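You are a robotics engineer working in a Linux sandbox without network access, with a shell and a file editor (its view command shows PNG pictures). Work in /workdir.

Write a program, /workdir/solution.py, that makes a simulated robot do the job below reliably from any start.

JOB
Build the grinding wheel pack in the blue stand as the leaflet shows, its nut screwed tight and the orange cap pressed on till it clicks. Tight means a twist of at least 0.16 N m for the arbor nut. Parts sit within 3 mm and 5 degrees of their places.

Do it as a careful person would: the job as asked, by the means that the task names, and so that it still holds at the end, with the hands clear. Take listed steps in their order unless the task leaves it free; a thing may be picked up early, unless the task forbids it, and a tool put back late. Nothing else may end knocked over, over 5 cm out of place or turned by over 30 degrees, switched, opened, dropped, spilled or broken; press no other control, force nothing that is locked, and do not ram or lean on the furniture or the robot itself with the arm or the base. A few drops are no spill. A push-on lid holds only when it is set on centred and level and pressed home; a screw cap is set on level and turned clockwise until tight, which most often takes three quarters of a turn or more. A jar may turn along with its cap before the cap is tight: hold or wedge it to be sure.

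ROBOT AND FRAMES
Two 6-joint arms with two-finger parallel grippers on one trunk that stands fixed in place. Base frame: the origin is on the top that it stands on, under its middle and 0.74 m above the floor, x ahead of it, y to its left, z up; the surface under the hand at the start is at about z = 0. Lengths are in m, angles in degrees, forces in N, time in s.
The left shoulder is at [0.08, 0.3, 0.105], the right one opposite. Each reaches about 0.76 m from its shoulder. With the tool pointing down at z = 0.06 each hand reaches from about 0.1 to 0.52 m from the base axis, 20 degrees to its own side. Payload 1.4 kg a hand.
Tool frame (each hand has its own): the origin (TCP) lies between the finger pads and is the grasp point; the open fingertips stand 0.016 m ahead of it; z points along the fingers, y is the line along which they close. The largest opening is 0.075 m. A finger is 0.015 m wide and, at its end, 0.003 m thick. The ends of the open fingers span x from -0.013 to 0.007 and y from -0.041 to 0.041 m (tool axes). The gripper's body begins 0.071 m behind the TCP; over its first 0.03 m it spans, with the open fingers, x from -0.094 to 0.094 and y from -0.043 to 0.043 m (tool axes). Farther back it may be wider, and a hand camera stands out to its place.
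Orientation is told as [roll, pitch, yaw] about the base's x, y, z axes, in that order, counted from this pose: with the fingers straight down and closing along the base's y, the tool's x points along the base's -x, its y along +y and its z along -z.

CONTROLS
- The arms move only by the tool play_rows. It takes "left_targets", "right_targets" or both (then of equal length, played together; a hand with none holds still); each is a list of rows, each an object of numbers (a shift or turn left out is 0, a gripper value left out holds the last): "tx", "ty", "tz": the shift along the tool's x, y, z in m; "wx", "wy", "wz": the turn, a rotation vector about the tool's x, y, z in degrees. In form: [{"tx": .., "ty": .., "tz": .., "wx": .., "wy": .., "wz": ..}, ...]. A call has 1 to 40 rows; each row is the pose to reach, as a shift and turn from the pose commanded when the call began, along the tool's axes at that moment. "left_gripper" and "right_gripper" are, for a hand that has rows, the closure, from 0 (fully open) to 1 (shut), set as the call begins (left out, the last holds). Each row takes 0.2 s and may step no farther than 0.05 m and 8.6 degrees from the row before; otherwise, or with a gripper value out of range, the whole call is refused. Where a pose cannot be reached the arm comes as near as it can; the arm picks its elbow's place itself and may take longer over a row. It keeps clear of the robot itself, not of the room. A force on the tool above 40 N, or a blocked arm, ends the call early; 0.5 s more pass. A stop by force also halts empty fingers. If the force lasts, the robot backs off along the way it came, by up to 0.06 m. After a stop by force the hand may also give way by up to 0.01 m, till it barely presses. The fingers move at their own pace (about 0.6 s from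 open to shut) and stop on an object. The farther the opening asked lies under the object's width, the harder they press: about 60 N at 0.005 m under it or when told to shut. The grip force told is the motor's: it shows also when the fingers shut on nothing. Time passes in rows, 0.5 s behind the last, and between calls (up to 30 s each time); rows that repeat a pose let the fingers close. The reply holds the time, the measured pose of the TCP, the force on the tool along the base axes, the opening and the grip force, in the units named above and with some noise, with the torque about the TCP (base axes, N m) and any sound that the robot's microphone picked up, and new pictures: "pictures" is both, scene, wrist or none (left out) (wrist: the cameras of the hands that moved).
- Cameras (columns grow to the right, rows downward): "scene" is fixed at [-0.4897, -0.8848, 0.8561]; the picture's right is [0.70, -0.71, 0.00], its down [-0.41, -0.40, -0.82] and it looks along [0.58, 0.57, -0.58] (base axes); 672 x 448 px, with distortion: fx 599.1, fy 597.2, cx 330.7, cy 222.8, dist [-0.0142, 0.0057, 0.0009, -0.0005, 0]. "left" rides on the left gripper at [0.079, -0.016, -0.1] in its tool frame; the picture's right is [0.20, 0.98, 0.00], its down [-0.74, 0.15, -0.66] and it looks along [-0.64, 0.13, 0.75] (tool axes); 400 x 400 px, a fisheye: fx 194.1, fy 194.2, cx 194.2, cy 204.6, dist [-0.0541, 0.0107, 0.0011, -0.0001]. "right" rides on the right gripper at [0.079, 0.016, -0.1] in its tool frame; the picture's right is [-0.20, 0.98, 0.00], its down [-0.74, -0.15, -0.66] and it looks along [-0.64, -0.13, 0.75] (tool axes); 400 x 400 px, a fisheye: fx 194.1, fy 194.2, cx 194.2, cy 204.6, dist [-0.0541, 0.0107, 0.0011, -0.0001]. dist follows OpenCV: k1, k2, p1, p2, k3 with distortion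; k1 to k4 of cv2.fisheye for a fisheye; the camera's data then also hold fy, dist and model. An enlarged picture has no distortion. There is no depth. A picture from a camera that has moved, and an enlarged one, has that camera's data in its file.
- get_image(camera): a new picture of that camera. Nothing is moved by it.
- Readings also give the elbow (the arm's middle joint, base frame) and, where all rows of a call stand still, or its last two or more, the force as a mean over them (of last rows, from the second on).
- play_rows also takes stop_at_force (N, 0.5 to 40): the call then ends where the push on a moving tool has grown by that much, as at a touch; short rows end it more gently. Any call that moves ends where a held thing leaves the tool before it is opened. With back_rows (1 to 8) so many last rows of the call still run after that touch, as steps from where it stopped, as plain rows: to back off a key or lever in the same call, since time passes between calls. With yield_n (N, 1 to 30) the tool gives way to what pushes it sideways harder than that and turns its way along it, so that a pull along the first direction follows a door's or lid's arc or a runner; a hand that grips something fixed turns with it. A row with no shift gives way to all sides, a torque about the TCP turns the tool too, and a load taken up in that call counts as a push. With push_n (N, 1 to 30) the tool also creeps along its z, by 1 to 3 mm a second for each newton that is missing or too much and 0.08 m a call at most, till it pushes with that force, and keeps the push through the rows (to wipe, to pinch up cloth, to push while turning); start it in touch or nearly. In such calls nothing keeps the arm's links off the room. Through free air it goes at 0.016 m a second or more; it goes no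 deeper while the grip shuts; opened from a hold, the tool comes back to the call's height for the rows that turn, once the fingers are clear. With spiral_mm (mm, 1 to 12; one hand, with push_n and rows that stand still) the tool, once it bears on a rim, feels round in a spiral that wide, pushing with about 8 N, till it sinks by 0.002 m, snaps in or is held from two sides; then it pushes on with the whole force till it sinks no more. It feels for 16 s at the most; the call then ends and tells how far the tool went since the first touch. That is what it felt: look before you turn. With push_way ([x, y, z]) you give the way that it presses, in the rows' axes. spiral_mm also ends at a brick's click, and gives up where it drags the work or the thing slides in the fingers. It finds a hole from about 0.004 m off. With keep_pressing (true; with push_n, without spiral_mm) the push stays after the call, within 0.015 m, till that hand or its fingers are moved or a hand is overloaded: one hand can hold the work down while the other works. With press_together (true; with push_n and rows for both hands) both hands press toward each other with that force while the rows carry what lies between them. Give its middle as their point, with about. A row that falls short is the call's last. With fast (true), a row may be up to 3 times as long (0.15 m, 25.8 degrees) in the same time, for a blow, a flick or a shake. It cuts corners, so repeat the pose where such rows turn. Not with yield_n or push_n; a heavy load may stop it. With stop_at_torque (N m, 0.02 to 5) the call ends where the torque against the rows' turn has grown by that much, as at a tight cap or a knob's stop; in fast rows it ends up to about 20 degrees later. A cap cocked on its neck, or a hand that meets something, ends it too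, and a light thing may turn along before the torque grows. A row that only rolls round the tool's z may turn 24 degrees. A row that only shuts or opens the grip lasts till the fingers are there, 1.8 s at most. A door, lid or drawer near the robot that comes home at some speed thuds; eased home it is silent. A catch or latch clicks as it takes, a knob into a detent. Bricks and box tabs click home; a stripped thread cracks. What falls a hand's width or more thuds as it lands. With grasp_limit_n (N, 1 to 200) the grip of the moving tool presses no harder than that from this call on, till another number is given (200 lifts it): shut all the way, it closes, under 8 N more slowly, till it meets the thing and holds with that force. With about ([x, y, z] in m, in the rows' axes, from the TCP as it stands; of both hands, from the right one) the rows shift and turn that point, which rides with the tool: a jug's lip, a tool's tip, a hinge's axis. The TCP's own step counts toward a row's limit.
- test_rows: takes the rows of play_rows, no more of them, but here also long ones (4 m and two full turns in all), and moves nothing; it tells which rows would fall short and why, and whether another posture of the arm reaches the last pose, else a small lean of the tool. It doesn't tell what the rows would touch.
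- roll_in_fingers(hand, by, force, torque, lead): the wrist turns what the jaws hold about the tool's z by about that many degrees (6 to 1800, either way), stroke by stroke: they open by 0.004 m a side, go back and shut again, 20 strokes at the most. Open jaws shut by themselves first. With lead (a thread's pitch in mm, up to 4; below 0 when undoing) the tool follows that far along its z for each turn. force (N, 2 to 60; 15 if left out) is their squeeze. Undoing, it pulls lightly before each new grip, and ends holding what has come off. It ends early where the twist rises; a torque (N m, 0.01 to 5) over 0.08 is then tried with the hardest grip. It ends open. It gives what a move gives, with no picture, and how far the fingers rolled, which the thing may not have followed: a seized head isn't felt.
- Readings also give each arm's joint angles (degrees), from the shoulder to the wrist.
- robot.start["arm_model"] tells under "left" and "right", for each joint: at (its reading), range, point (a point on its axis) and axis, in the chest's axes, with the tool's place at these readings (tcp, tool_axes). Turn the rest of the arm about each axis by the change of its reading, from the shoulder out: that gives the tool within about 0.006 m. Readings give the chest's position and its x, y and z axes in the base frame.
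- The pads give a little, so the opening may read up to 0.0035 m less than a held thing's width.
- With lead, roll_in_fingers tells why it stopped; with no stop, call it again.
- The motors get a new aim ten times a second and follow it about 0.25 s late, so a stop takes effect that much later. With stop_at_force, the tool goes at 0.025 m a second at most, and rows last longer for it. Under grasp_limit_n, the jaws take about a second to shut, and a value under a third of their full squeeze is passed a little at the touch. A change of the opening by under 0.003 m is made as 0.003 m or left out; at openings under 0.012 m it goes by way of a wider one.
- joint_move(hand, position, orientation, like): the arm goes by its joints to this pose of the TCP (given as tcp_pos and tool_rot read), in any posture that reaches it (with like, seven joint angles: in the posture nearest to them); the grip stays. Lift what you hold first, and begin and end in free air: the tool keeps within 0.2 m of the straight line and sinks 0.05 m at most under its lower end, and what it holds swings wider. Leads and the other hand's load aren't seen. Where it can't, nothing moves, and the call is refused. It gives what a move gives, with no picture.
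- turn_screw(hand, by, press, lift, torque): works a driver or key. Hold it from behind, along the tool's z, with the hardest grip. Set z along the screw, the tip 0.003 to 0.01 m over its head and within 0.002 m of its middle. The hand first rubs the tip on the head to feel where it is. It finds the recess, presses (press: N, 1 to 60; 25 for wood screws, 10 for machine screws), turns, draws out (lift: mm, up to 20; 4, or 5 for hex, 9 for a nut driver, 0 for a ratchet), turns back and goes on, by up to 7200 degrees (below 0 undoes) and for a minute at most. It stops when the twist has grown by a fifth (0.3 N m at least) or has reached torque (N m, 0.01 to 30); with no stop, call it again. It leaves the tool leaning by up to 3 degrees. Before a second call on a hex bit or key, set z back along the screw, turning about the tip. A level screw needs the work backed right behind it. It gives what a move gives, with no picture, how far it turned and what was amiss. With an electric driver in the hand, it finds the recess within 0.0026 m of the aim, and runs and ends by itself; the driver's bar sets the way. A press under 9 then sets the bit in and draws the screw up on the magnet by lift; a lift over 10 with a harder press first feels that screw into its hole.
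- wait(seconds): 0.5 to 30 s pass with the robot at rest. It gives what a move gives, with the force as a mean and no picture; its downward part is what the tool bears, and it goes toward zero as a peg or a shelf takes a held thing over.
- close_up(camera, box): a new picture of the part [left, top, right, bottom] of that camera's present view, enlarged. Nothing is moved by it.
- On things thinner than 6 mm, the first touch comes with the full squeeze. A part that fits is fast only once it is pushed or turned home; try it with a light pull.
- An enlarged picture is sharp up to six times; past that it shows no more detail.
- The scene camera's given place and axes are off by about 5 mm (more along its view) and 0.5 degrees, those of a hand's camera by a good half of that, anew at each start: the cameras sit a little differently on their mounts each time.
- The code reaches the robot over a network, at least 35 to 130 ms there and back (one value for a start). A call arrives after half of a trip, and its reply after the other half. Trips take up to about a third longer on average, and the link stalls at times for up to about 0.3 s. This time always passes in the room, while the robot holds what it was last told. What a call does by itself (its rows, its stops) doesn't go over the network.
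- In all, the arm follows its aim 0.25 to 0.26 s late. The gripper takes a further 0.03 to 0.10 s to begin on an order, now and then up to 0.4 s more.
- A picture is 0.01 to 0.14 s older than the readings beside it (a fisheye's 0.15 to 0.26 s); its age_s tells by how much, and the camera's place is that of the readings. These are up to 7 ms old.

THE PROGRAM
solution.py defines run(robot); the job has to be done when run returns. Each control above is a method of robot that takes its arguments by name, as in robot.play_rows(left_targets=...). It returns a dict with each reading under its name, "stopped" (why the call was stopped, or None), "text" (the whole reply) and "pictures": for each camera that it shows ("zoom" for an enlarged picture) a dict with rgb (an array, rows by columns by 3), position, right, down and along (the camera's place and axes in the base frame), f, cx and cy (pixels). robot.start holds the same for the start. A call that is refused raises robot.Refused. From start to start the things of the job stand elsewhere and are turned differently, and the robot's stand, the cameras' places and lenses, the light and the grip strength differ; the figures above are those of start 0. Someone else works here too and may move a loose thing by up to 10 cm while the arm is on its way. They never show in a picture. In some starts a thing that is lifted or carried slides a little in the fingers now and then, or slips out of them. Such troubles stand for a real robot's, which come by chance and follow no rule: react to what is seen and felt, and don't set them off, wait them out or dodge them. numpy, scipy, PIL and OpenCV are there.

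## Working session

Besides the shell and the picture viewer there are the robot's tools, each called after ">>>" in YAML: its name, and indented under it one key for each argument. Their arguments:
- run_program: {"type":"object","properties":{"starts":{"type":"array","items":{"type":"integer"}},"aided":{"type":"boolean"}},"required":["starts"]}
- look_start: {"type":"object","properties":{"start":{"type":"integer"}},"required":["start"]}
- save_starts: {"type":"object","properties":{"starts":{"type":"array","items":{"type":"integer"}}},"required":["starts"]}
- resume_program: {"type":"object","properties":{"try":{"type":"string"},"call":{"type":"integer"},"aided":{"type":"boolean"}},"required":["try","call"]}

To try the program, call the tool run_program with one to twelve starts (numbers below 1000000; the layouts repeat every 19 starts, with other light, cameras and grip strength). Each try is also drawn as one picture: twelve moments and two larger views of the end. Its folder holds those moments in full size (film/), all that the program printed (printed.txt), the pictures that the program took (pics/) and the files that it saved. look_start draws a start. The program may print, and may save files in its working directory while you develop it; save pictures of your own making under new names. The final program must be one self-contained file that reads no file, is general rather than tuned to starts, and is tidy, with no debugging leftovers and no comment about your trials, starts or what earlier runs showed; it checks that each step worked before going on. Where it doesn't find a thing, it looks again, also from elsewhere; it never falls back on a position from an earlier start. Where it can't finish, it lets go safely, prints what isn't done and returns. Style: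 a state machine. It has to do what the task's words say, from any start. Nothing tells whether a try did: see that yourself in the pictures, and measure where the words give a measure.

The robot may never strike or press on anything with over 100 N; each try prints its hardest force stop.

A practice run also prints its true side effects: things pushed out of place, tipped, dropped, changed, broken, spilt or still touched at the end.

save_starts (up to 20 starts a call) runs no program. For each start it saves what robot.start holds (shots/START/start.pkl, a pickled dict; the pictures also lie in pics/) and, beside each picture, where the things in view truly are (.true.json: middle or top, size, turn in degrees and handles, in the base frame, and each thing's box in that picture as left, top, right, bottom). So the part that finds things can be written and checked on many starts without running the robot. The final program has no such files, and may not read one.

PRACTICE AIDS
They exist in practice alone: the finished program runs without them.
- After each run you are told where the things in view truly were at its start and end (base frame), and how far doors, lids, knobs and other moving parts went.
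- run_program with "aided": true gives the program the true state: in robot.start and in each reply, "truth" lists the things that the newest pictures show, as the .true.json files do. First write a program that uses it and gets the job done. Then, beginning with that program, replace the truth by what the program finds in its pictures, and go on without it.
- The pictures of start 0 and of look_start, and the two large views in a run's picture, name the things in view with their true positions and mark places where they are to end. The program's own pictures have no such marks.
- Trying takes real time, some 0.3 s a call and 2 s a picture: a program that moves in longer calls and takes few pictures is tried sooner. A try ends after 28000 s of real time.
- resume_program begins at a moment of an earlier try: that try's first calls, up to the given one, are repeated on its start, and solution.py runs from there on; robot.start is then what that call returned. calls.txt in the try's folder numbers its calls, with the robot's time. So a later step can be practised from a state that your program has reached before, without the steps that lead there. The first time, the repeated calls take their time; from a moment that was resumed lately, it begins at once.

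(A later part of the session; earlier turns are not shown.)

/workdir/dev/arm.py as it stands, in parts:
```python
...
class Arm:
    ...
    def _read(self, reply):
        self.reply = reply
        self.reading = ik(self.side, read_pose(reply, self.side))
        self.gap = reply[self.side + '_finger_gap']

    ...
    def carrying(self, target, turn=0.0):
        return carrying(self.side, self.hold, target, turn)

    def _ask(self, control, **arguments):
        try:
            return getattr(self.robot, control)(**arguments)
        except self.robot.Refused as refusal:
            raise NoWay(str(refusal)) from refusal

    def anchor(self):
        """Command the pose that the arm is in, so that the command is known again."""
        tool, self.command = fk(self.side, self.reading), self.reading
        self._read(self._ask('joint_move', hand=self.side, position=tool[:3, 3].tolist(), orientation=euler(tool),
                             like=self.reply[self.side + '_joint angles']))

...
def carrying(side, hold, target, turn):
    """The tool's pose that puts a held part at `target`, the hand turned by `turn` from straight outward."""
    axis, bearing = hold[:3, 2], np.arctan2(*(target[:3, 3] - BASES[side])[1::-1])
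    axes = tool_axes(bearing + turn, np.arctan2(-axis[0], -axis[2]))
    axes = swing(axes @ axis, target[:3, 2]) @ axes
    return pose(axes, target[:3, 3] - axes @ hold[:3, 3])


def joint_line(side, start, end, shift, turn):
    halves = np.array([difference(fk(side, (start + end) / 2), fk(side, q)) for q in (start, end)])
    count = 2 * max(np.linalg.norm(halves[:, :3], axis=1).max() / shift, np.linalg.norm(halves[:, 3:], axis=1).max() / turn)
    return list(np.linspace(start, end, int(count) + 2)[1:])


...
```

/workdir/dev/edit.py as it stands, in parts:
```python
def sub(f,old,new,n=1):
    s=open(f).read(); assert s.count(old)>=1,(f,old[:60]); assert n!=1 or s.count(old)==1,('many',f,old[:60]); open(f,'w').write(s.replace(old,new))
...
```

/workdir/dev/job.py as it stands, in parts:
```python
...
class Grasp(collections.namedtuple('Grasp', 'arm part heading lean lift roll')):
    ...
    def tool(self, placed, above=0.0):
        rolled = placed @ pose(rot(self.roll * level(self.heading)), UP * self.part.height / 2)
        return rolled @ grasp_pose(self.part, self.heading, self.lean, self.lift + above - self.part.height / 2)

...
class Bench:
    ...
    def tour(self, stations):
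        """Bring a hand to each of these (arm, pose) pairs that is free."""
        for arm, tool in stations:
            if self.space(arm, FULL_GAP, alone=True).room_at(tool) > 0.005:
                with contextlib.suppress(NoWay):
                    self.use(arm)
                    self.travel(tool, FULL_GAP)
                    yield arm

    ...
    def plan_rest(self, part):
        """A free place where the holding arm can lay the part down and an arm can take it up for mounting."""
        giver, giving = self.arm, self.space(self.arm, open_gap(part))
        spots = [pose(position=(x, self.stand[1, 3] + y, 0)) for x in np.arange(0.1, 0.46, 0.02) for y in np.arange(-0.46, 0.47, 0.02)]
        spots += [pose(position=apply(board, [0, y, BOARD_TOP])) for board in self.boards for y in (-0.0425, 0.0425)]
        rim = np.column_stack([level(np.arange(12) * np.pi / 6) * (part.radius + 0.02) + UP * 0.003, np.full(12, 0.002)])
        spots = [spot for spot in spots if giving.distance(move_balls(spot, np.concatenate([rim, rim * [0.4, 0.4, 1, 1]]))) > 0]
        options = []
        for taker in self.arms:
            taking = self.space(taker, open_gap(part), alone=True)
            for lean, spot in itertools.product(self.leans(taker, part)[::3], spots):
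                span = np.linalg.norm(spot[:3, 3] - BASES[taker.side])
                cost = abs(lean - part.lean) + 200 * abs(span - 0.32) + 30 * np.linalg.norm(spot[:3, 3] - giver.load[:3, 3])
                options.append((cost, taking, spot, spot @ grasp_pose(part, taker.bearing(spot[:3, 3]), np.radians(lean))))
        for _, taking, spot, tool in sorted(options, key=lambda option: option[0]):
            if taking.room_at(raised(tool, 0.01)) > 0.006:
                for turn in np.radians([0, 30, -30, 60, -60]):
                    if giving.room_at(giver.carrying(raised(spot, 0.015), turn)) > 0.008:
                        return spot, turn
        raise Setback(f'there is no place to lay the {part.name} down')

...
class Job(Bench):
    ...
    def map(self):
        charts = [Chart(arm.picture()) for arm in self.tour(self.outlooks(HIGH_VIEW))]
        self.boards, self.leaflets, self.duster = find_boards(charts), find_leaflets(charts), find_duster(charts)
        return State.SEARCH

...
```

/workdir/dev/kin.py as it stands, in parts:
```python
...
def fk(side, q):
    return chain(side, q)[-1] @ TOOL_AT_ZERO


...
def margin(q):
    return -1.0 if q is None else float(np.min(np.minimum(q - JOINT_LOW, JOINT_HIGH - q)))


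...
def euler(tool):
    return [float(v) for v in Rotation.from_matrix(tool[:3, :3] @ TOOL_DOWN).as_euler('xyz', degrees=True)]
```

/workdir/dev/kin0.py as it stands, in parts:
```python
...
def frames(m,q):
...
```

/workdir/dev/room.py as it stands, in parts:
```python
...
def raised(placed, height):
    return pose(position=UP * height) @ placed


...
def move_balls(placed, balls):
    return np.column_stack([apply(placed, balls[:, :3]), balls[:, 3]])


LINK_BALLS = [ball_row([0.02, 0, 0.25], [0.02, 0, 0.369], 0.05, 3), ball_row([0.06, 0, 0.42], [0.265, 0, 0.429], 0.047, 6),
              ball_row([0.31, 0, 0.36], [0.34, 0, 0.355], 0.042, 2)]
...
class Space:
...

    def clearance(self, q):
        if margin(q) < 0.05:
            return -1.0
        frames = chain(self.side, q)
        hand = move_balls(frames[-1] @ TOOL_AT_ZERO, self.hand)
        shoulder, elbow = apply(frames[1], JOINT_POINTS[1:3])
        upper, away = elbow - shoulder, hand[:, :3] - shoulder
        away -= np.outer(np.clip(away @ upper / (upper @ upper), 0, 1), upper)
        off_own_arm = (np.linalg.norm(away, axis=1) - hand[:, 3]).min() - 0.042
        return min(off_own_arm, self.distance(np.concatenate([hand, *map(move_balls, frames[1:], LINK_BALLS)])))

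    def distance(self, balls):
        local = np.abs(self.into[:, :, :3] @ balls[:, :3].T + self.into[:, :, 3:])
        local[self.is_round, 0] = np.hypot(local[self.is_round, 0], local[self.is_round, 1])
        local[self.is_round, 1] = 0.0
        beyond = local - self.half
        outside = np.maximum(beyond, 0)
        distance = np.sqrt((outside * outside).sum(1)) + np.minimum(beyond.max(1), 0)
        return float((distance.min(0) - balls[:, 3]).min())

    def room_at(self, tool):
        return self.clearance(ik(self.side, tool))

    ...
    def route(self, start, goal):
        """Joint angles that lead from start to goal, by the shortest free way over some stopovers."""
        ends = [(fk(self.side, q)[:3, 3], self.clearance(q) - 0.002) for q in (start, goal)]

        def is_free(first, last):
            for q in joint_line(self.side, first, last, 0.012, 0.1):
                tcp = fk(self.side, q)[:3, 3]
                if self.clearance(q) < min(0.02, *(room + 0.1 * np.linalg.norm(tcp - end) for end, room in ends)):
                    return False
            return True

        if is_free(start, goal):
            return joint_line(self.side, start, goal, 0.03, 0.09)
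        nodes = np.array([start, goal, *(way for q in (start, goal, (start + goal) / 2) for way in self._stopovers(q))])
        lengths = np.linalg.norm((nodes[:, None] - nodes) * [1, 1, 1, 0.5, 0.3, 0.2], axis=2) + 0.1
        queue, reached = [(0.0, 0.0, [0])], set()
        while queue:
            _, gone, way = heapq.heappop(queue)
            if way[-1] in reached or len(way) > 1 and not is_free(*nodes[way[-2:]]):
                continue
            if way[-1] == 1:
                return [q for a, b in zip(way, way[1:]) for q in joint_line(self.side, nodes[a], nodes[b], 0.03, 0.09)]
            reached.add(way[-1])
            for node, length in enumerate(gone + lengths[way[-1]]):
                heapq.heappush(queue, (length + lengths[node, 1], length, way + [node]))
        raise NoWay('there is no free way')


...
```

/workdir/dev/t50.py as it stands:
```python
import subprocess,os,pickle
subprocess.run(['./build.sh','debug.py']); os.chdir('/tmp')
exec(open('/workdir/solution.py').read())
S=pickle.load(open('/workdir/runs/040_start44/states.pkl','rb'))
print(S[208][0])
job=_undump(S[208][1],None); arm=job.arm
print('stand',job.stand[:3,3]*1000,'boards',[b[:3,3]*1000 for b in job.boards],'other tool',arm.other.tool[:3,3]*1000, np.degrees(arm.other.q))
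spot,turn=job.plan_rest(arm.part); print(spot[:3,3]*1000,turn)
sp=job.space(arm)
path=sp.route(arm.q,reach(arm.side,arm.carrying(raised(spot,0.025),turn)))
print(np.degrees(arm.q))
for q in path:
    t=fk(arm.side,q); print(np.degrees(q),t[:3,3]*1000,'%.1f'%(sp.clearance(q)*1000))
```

View /workdir/runs/040_start44/film.png

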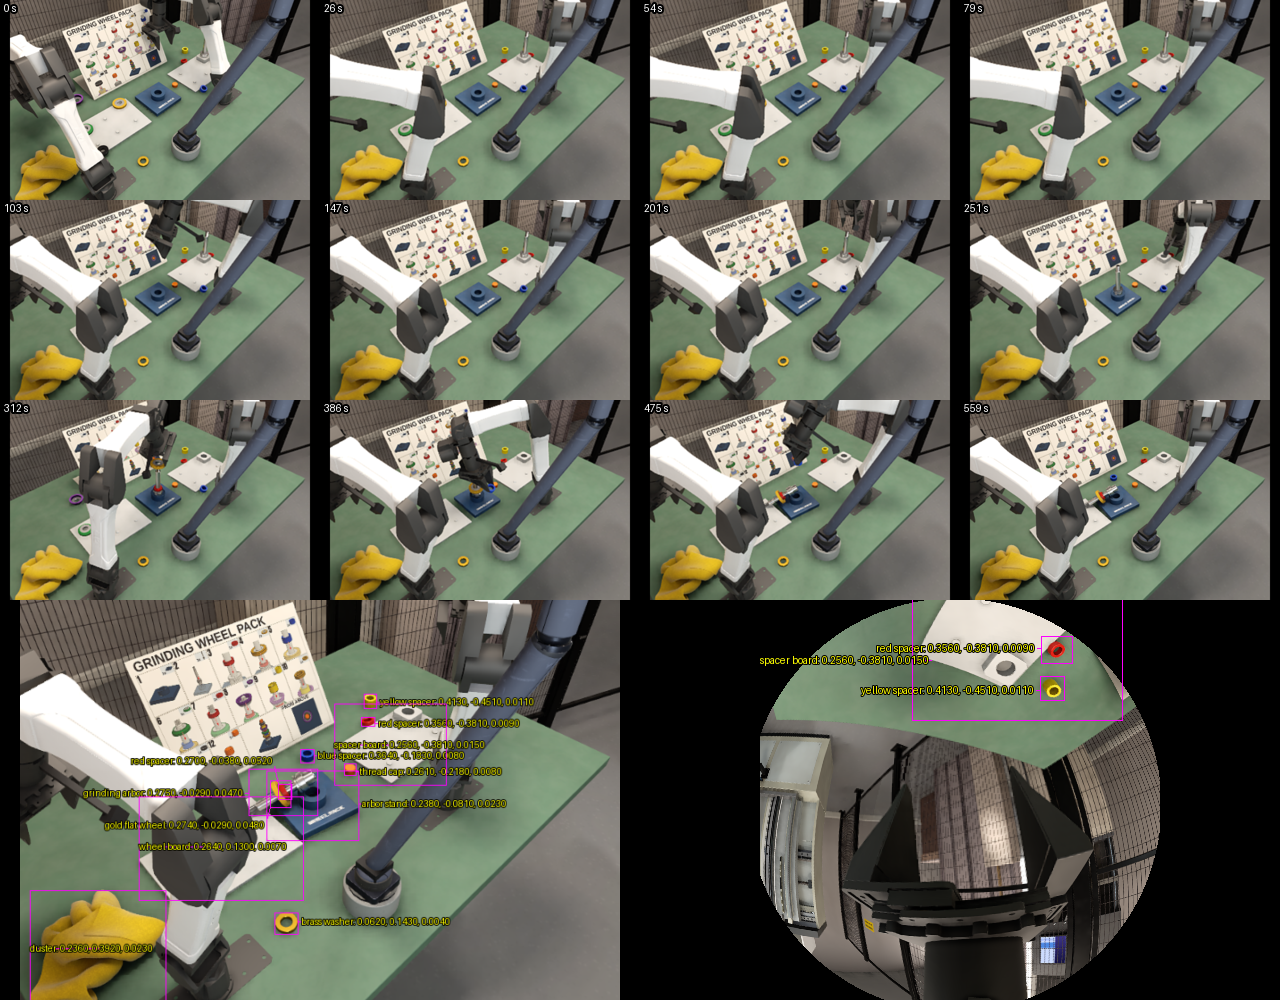

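```bash
cd /workdir/dev; cat edit.py; python3 - <<'E'
from edit import *
sub('room.py','''    def clearance(self, q):
        if margin(q) < 0.05:
            return -1.0
        frames''','''    def clearance(self, q):
        return self.gaps(q).min() if margin(q) > 0.05 else -1.0

    def gaps(self, q):
        """The arm's distance to each block, and last the hand's distance to its own upper arm."""
        frames''')
sub('room.py','''        return min(off_own_arm, self.distance(np.concatenate([hand, *map(move_balls, frames[1:], LINK_BALLS)])))

    def distance(self, balls):''','''        return np.append(self.distances(np.concatenate([hand, *map(move_balls, frames[1:], LINK_BALLS)])), off_own_arm)

    def distances(self, balls):''')
sub('room.py','''        return float((distance.min(0) - balls[:, 3]).min())''','''        return (distance - balls[:, 3]).min(1)''')
sub('room.py','''        ends = [(fk(self.side, q)[:3, 3], self.clearance(q) - 0.002) for q in (start, goal)]

        def is_free(first, last):
            for q in joint_line(self.side, first, last, 0.012, 0.1):
                tcp = fk(self.side, q)[:3, 3]
                if self.clearance(q) < min(0.02, *(room + 0.1 * np.linalg.norm(tcp - end) for end, room in ends)):
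                    return False
            return True
''','''        ends = np.array([fk(self.side, q)[:3, 3] for q in (start, goal)])
        rooms = np.array([np.minimum(gaps, max(gaps.min(), 0.0)) - 0.002 for gaps in map(self.gaps, (start, goal))])

        def is_free(first, last):
            """The farther from both ends of the route, the more room is asked for."""
            for q in joint_line(self.side, first, last, 0.012, 0.1):
                away = np.linalg.norm(fk(self.side, q)[:3, 3] - ends, axis=1, keepdims=True)
                if np.any(self.gaps(q) < np.minimum(0.02, (rooms + 0.1 * away).min(0))):
                    return False
            return True
''')
sub('job.py','''giving.distance(move_balls(spot, np.concatenate([rim, rim * [0.4, 0.4, 1, 1]]))) > 0]''','''giving.distances(move_balls(spot, np.concatenate([rim, rim * [0.4, 0.4, 1, 1]]))).min() > 0]''')
sub('job.py','''                    if giving.room_at(giver.carrying(raised(spot, 0.015), turn)) > 0.008:''','''                    if all(giving.room_at(giver.carrying(raised(spot, above), turn)) > 0.008 for above in (0.015, 0.025)):''')
sub('arm.py','''        self._read(self._ask('joint_move', hand=self.side, position=tool[:3, 3].tolist(), orientation=euler(tool),
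                             like=self.reply[self.side + '_joint angles']))''','''        with contextlib.suppress(NoWay):
            self._read(self._ask('joint_move', hand=self.side, position=tool[:3, 3].tolist(), orientation=euler(tool),
                                 like=self.reply[self.side + '_joint angles']))''')
E
grep -n "\.distance(" *.py | grep -v "^t[0-9]\|solution_0\|job_v1"; python3 t50.py; cat see.py
```

```text
def sub(f,old,new,n=1):
    s=open(f).read(); assert s.count(old)>=1,(f,old[:60]); assert n!=1 or s.count(old)==1,('many',f,old[:60]); open(f,'w').write(s.replace(old,new))
def between(f,a,b,new):
    s=open(f).read(); i=s.index(a); j=s.index(b,i) if b else len(s); open(f,'w').write(s[:i]+new+s[j:])
pass_on
stand [ 243.1 -101.1   -0. ] boards [array([ 249.7, -374.5,   -0. ]), array([255.7, 132.6,  -0. ])] other tool [280.9 367.5 250.2] [ 17.  -18.8   2.4 -12.6   0.    0.2]
[ 200.  -561.1    0. ] 1.0471975511965976
[ -3.3  -8.6  46.7 -17.8  -4.   15.7]
[ -5.9  -7.   43.  -19.2  -3.9  12.6] [ 172.7 -290.6   55.1] 14.9
[ -8.4  -5.4  39.2 -20.5  -3.8   9.5] [ 196.1 -301.5   58.3] 20.2
[-10.9  -3.8  35.5 -21.9  -3.7   6.5] [ 218.9 -314.6   62.2] 24.3
[-13.5  -2.3  31.7 -23.3  -3.6   3.4] [ 240.8 -329.7   66.8] 32.1
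[-16.   -0.7  28.  -24.6  -3.5   0.3] [ 261.8 -346.8   72.2] 36.7
[-18.5   0.9  24.3 -26.   -3.5  -2.8] [ 281.6 -365.8   78.4] 38.8
[-21.    2.5  20.5 -27.4  -3.4  -5.8] [ 299.9 -386.6   85.3] 43.8
[-22.2   5.   18.1 -26.2  -1.2 -10.7] [ 300.5 -403.3   84.6] 35.3
[-23.4   7.6  15.6 -25.    0.9 -15.6] [ 300.8 -420.    84.1] 28.1
[-24.6  10.1  13.2 -23.8   3.1 -20.4] [ 300.7 -436.8   83.6] 27.0
[-25.7  12.6  10.8 -22.6   5.3 -25.3] [ 300.4 -453.6   83.2] 26.9
[-26.9  15.2   8.3 -21.4   7.4 -30.2] [ 299.9 -470.4   82.8] 26.9
[-28.1  17.7   5.9 -20.2   9.6 -35.1] [ 299.1 -487.1   82.3] 27.0
[-30.2  21.    4.2 -18.   11.6 -35. ] [ 287.5 -499.5   75.7] 22.1
[-32.3  24.4   2.6 -15.8  13.6 -35. ] [ 275.3 -511.3   69.5] 20.4
[-34.4  27.7   0.9 -13.7  15.5 -34.9] [ 262.8 -522.5   63.6] 22.9
[-36.5  31.1  -0.8 -11.5  17.5 -34.9] [ 249.9 -533.    58. ] 25.5
[-38.7  34.4  -2.4  -9.3  19.5 -34.8] [ 236.7 -543.    52.7] 27.2
[-40.8  37.8  -4.1  -7.1  21.5 -34.8] [ 223.3 -552.3   47.6] 26.8
[-42.9  41.1  -5.7  -5.   23.5 -34.7] [ 209.7 -561.1   42.6] 25.0


# ---------------------------------------------------------------- searching the table

CELL = 0.004
TABLE = np.stack(np.meshgrid(np.arange(-0.1, 0.8, CELL), np.arange(-0.85, 0.85, CELL), 0.0, indexing='ij'), -1)[:, :, 0]
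FISHEYE_FIELD = np.radians(62)
SIGHT = 1.65


def hue_gap(hue, other):
    return np.abs((hue - other + 180) % 360 - 180)


def round_probes(inner, outer, height):
    rim = level(np.arange(10) * np.pi / 5)
    return np.stack([rim * inner, rim * outer], 1) + UP * height


def square_probes(half_x, half_y, spare):
    """Pairs of points just inside and just outside a level rectangle."""
    shares = np.linspace(-0.85, 0.85, 6)
    pairs = [[(side * (half_x + out), share * half_y, 0) for out in (-spare, spare)] for side in (-1, 1) for share in shares]
    pairs += [[(share * half_x, side * (half_y + out), 0) for out in (-spare, spare)] for side in (-1, 1) for share in shares]
    return np.array(pairs)


class Chart:
    """A hand camera's whole picture, laid out over the table."""

    def __init__(self, view):
        self.view, self.layers = view, {}
        self.hue, self.saturation, self.value = cv2.split(cv2.cvtColor(view.tone, cv2.COLOR_RGB2HSV))
        grid = np.stack(np.meshgrid(np.arange(2, view.size[0], 4), np.arange(2, view.size[1], 4)), -1)
        rays = view.rays(grid.reshape(-1, 2))
        hidden = rays[:, 2] < np.cos(FISHEYE_FIELD)
        for cover, where in view.covers:
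            hidden |= nearest_solid(cover, where, rays) >= 0
        self.hidden = cv2.resize(hidden.reshape(grid.shape[:2]).astype(np.float32), tuple(view.size)) > 0

    def coloured(self, hue):
        return self.saturation * np.exp(-(hue_gap(self.hue, hue) / 18) ** 2) * np.minimum(self.value / 30, 1)

    def dark(self):
        return -np.log(self.value + 10) - self.saturation / 2

    def pale(self):
        return np.log(self.value * (1 - self.saturation) + 10)

    def paper(self):
        return cv2.morphologyEx(self.pale(), cv2.MORPH_CLOSE, np.ones((9, 9)))

    def layer(self, likeness, height):
        """The likeness as it shows at this height over every place on the table; nan where that is hidden."""
        height = round(height, 2)
        if height not in self.layers:
            self.layers[height] = self.view.pixels(apply(inverse(self.view.frame), TABLE + UP * height)).astype(np.float32)
        likeness = np.where(self.hidden, np.nan, likeness).astype(np.float32)
        return cv2.remap(likeness, self.layers[height], None, cv2.INTER_LINEAR, borderValue=np.nan)

    def scores(self, likeness, probes):
        """For every place on the table: how much the likeness falls from the inner probes to the outer ones."""
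        def probe(point):
            return np.roll(self.layer(likeness, point[2]), -np.round(point[:2] / CELL).astype(int), (0, 1))

        falls = np.nan_to_num([probe(inner) - probe(outer) for inner, outer in probes])
        return (falls / (np.abs(falls) + 0.2)).mean(0)

    def spots_like(self, part):
        likeness = self.dark() if part.hue is None else self.coloured(part.hue)
        scores = self.scores(likeness, round_probes(0.8 * part.radius, part.radius + 0.012, 0.02))
        scores[np.linalg.norm(TABLE - self.view.frame[:3, 3], axis=2) > SIGHT * self.view.frame[2, 3]] = -1
        return [(score, raised(spot, 0.004)) for score, spot in peaks([scores], [0.0], 0.03, 2) if score > (0.6 if part is NUT else 0.35)]

    def arbor_spots(self, boards):
        spots = [pose(position=peg) for board in boards for peg in apply(board, PEGS)]
        seen = [inverse(self.view.frame) @ spot for spot in spots]
        scored = [(slide_over(self.view, ARBOR.solids, placed, 0.01)[0], spot) for spot, placed in zip(spots, seen)
                  if np.linalg.norm(placed[:3, 3]) < min(1.4 * placed[2, 3], SIGHT * self.view.frame[2, 3])]
        return sorted(scored, key=lambda pair: -pair[0])[:1]


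def peaks(scores, yaws, apart, count):
    """The best (score, pose) pairs that lie apart, from one score table for each yaw."""
    best, turn, found = np.max(scores, 0), np.argmax(scores, 0), []
    for _ in range(count):
        cell = np.unravel_index(best.argmax(), best.shape)
        found.append((float(best[cell]), pose(rot(UP * yaws[turn[cell]]), TABLE[cell])))
        best[np.linalg.norm(TABLE - TABLE[cell], axis=2) < apart] = -1
    return found


def outlines(charts, likeness, probes, yaws, apart, count):
    """Where the charts together show an outline best."""
    yaws = np.radians(yaws)
    scores = [sum(chart.scores(likeness(chart), probes @ rot(UP * yaw).T) for chart in charts) for yaw in yaws]
    return [placed for _, placed in peaks(scores, yaws, apart, count)]


def stand_spots(chart):
    probes = square_probes(0.07, 0.07, 0.014) + UP * 0.01
    return outlines([chart], lambda chart: chart.coloured(STAND_HUE), probes, range(-40, 50, 10), 0.2, 2)


def joint_fit(charts, solids, guess):
    """A thing's pose on the table, from the chart that tells most about it, and how well it matches in all of them."""
    fits = [locate(chart.view, solids, guess, spread([0.008, 0.008, 0.001], [0.003, 0.003, 0.1]), (4, 3, 2, 1)) for chart in charts]
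    weights = np.array([np.linalg.det(fit.information[:2, :2]) ** 0.5 for fit in fits])
    matches = np.array([fit.match for fit in fits])
    return on_table(fits[np.argmax(weights * matches ** 6)].placed), np.average(matches, weights=weights)


def find_boards(charts):
    probes = square_probes(0.0875, 0.13, 0.016) + UP * BOARD_TOP
    fits = [joint_fit(charts, BOARD, guess) for guess in outlines(charts, Chart.pale, probes, range(-90, 90, 15), 0.2, 2)]
    return [placed for placed, match in fits if match > 0.4]


def find_leaflets(charts):
    probes = (square_probes(0.148, 0.21, 0.02) + [0.148, 0, 0]) @ rot([0, -np.arctan(2), 0]).T
    fits = [joint_fit(charts, LEAFLET, guess) for guess in outlines(charts, Chart.paper, probes, range(-24, 25, 6), 0.05, 3)]
    placed, match = max(fits, key=lambda fit: fit[1])
    return [placed] if match > 0.4 else []


def find_duster(charts):
    """Blocks over the broad patches that all charts show in the duster's colour."""
    seen = np.fmin.reduce([chart.layer(chart.coloured(DUSTER_HUE), 0.02) for chart in charts])
    patch = cv2.morphologyEx((seen > 0.25).astype(np.uint8), cv2.MORPH_OPEN, np.ones((11, 11)))
    strips = [TABLE[row:row + 6][patch[row:row + 6] > 0] for row in range(0, len(TABLE), 6)]
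    return [cuboid(np.eye(4), cells.min(0), cells.max(0) + UP * 0.06) for cells in strips if len(cells)]


def colour_share(view, part, placed):
    """How much of what should be the part's coloured surface has its colour."""
    grid = np.stack(np.meshgrid(*(np.linspace(0, side - 1, 50) for side in view.size)), -1)
    rays = view.rays(grid.reshape(-1, 2))
    far = depths(part.solids, inverse(view.frame) @ placed, rays)
    shows = far[0] < np.min([*far[1:], *(depths(*cover, rays).min(0) for cover in view.covers)], 0)
    hue, saturation, value = cv2.cvtColor(view.sample(grid), cv2.COLOR_RGB2HSV).reshape(-1, 3)[shows].T
    if part.hue is not None:
        suits = np.exp(-(hue_gap(hue, part.hue) / 18) ** 2) * (saturation > 0.42)
    else:
        suits = (saturation * value < 16) & (value < 90) if part is NUT else saturation < 0.35
    return float(suits.sum() / (len(suits) + 1))


def alike(part, other):
    return part is other or None not in (part.hue, other.hue) and hue_gap(part.hue, other.hue) < 20


def identify(view, parts, spot, least):
    """The one of these parts that the picture shows near the spot, with its pose; None if it shows none."""
    fits = [locate(view, part.solids, spot, spread([0.012, 0.012, 0.006], 0.01 if part is ARBOR else 0.3)) for part in parts]
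    scores = [fit.match * colour_share(view, part, fit.placed) * (abs(fit.placed[2, 3] - 0.01) < 0.025) for part, fit in zip(parts, fits)]
    best = int(np.argmax(scores))
    return (parts[best], unspun(fits[best].placed)) if scores[best] > least else None
```

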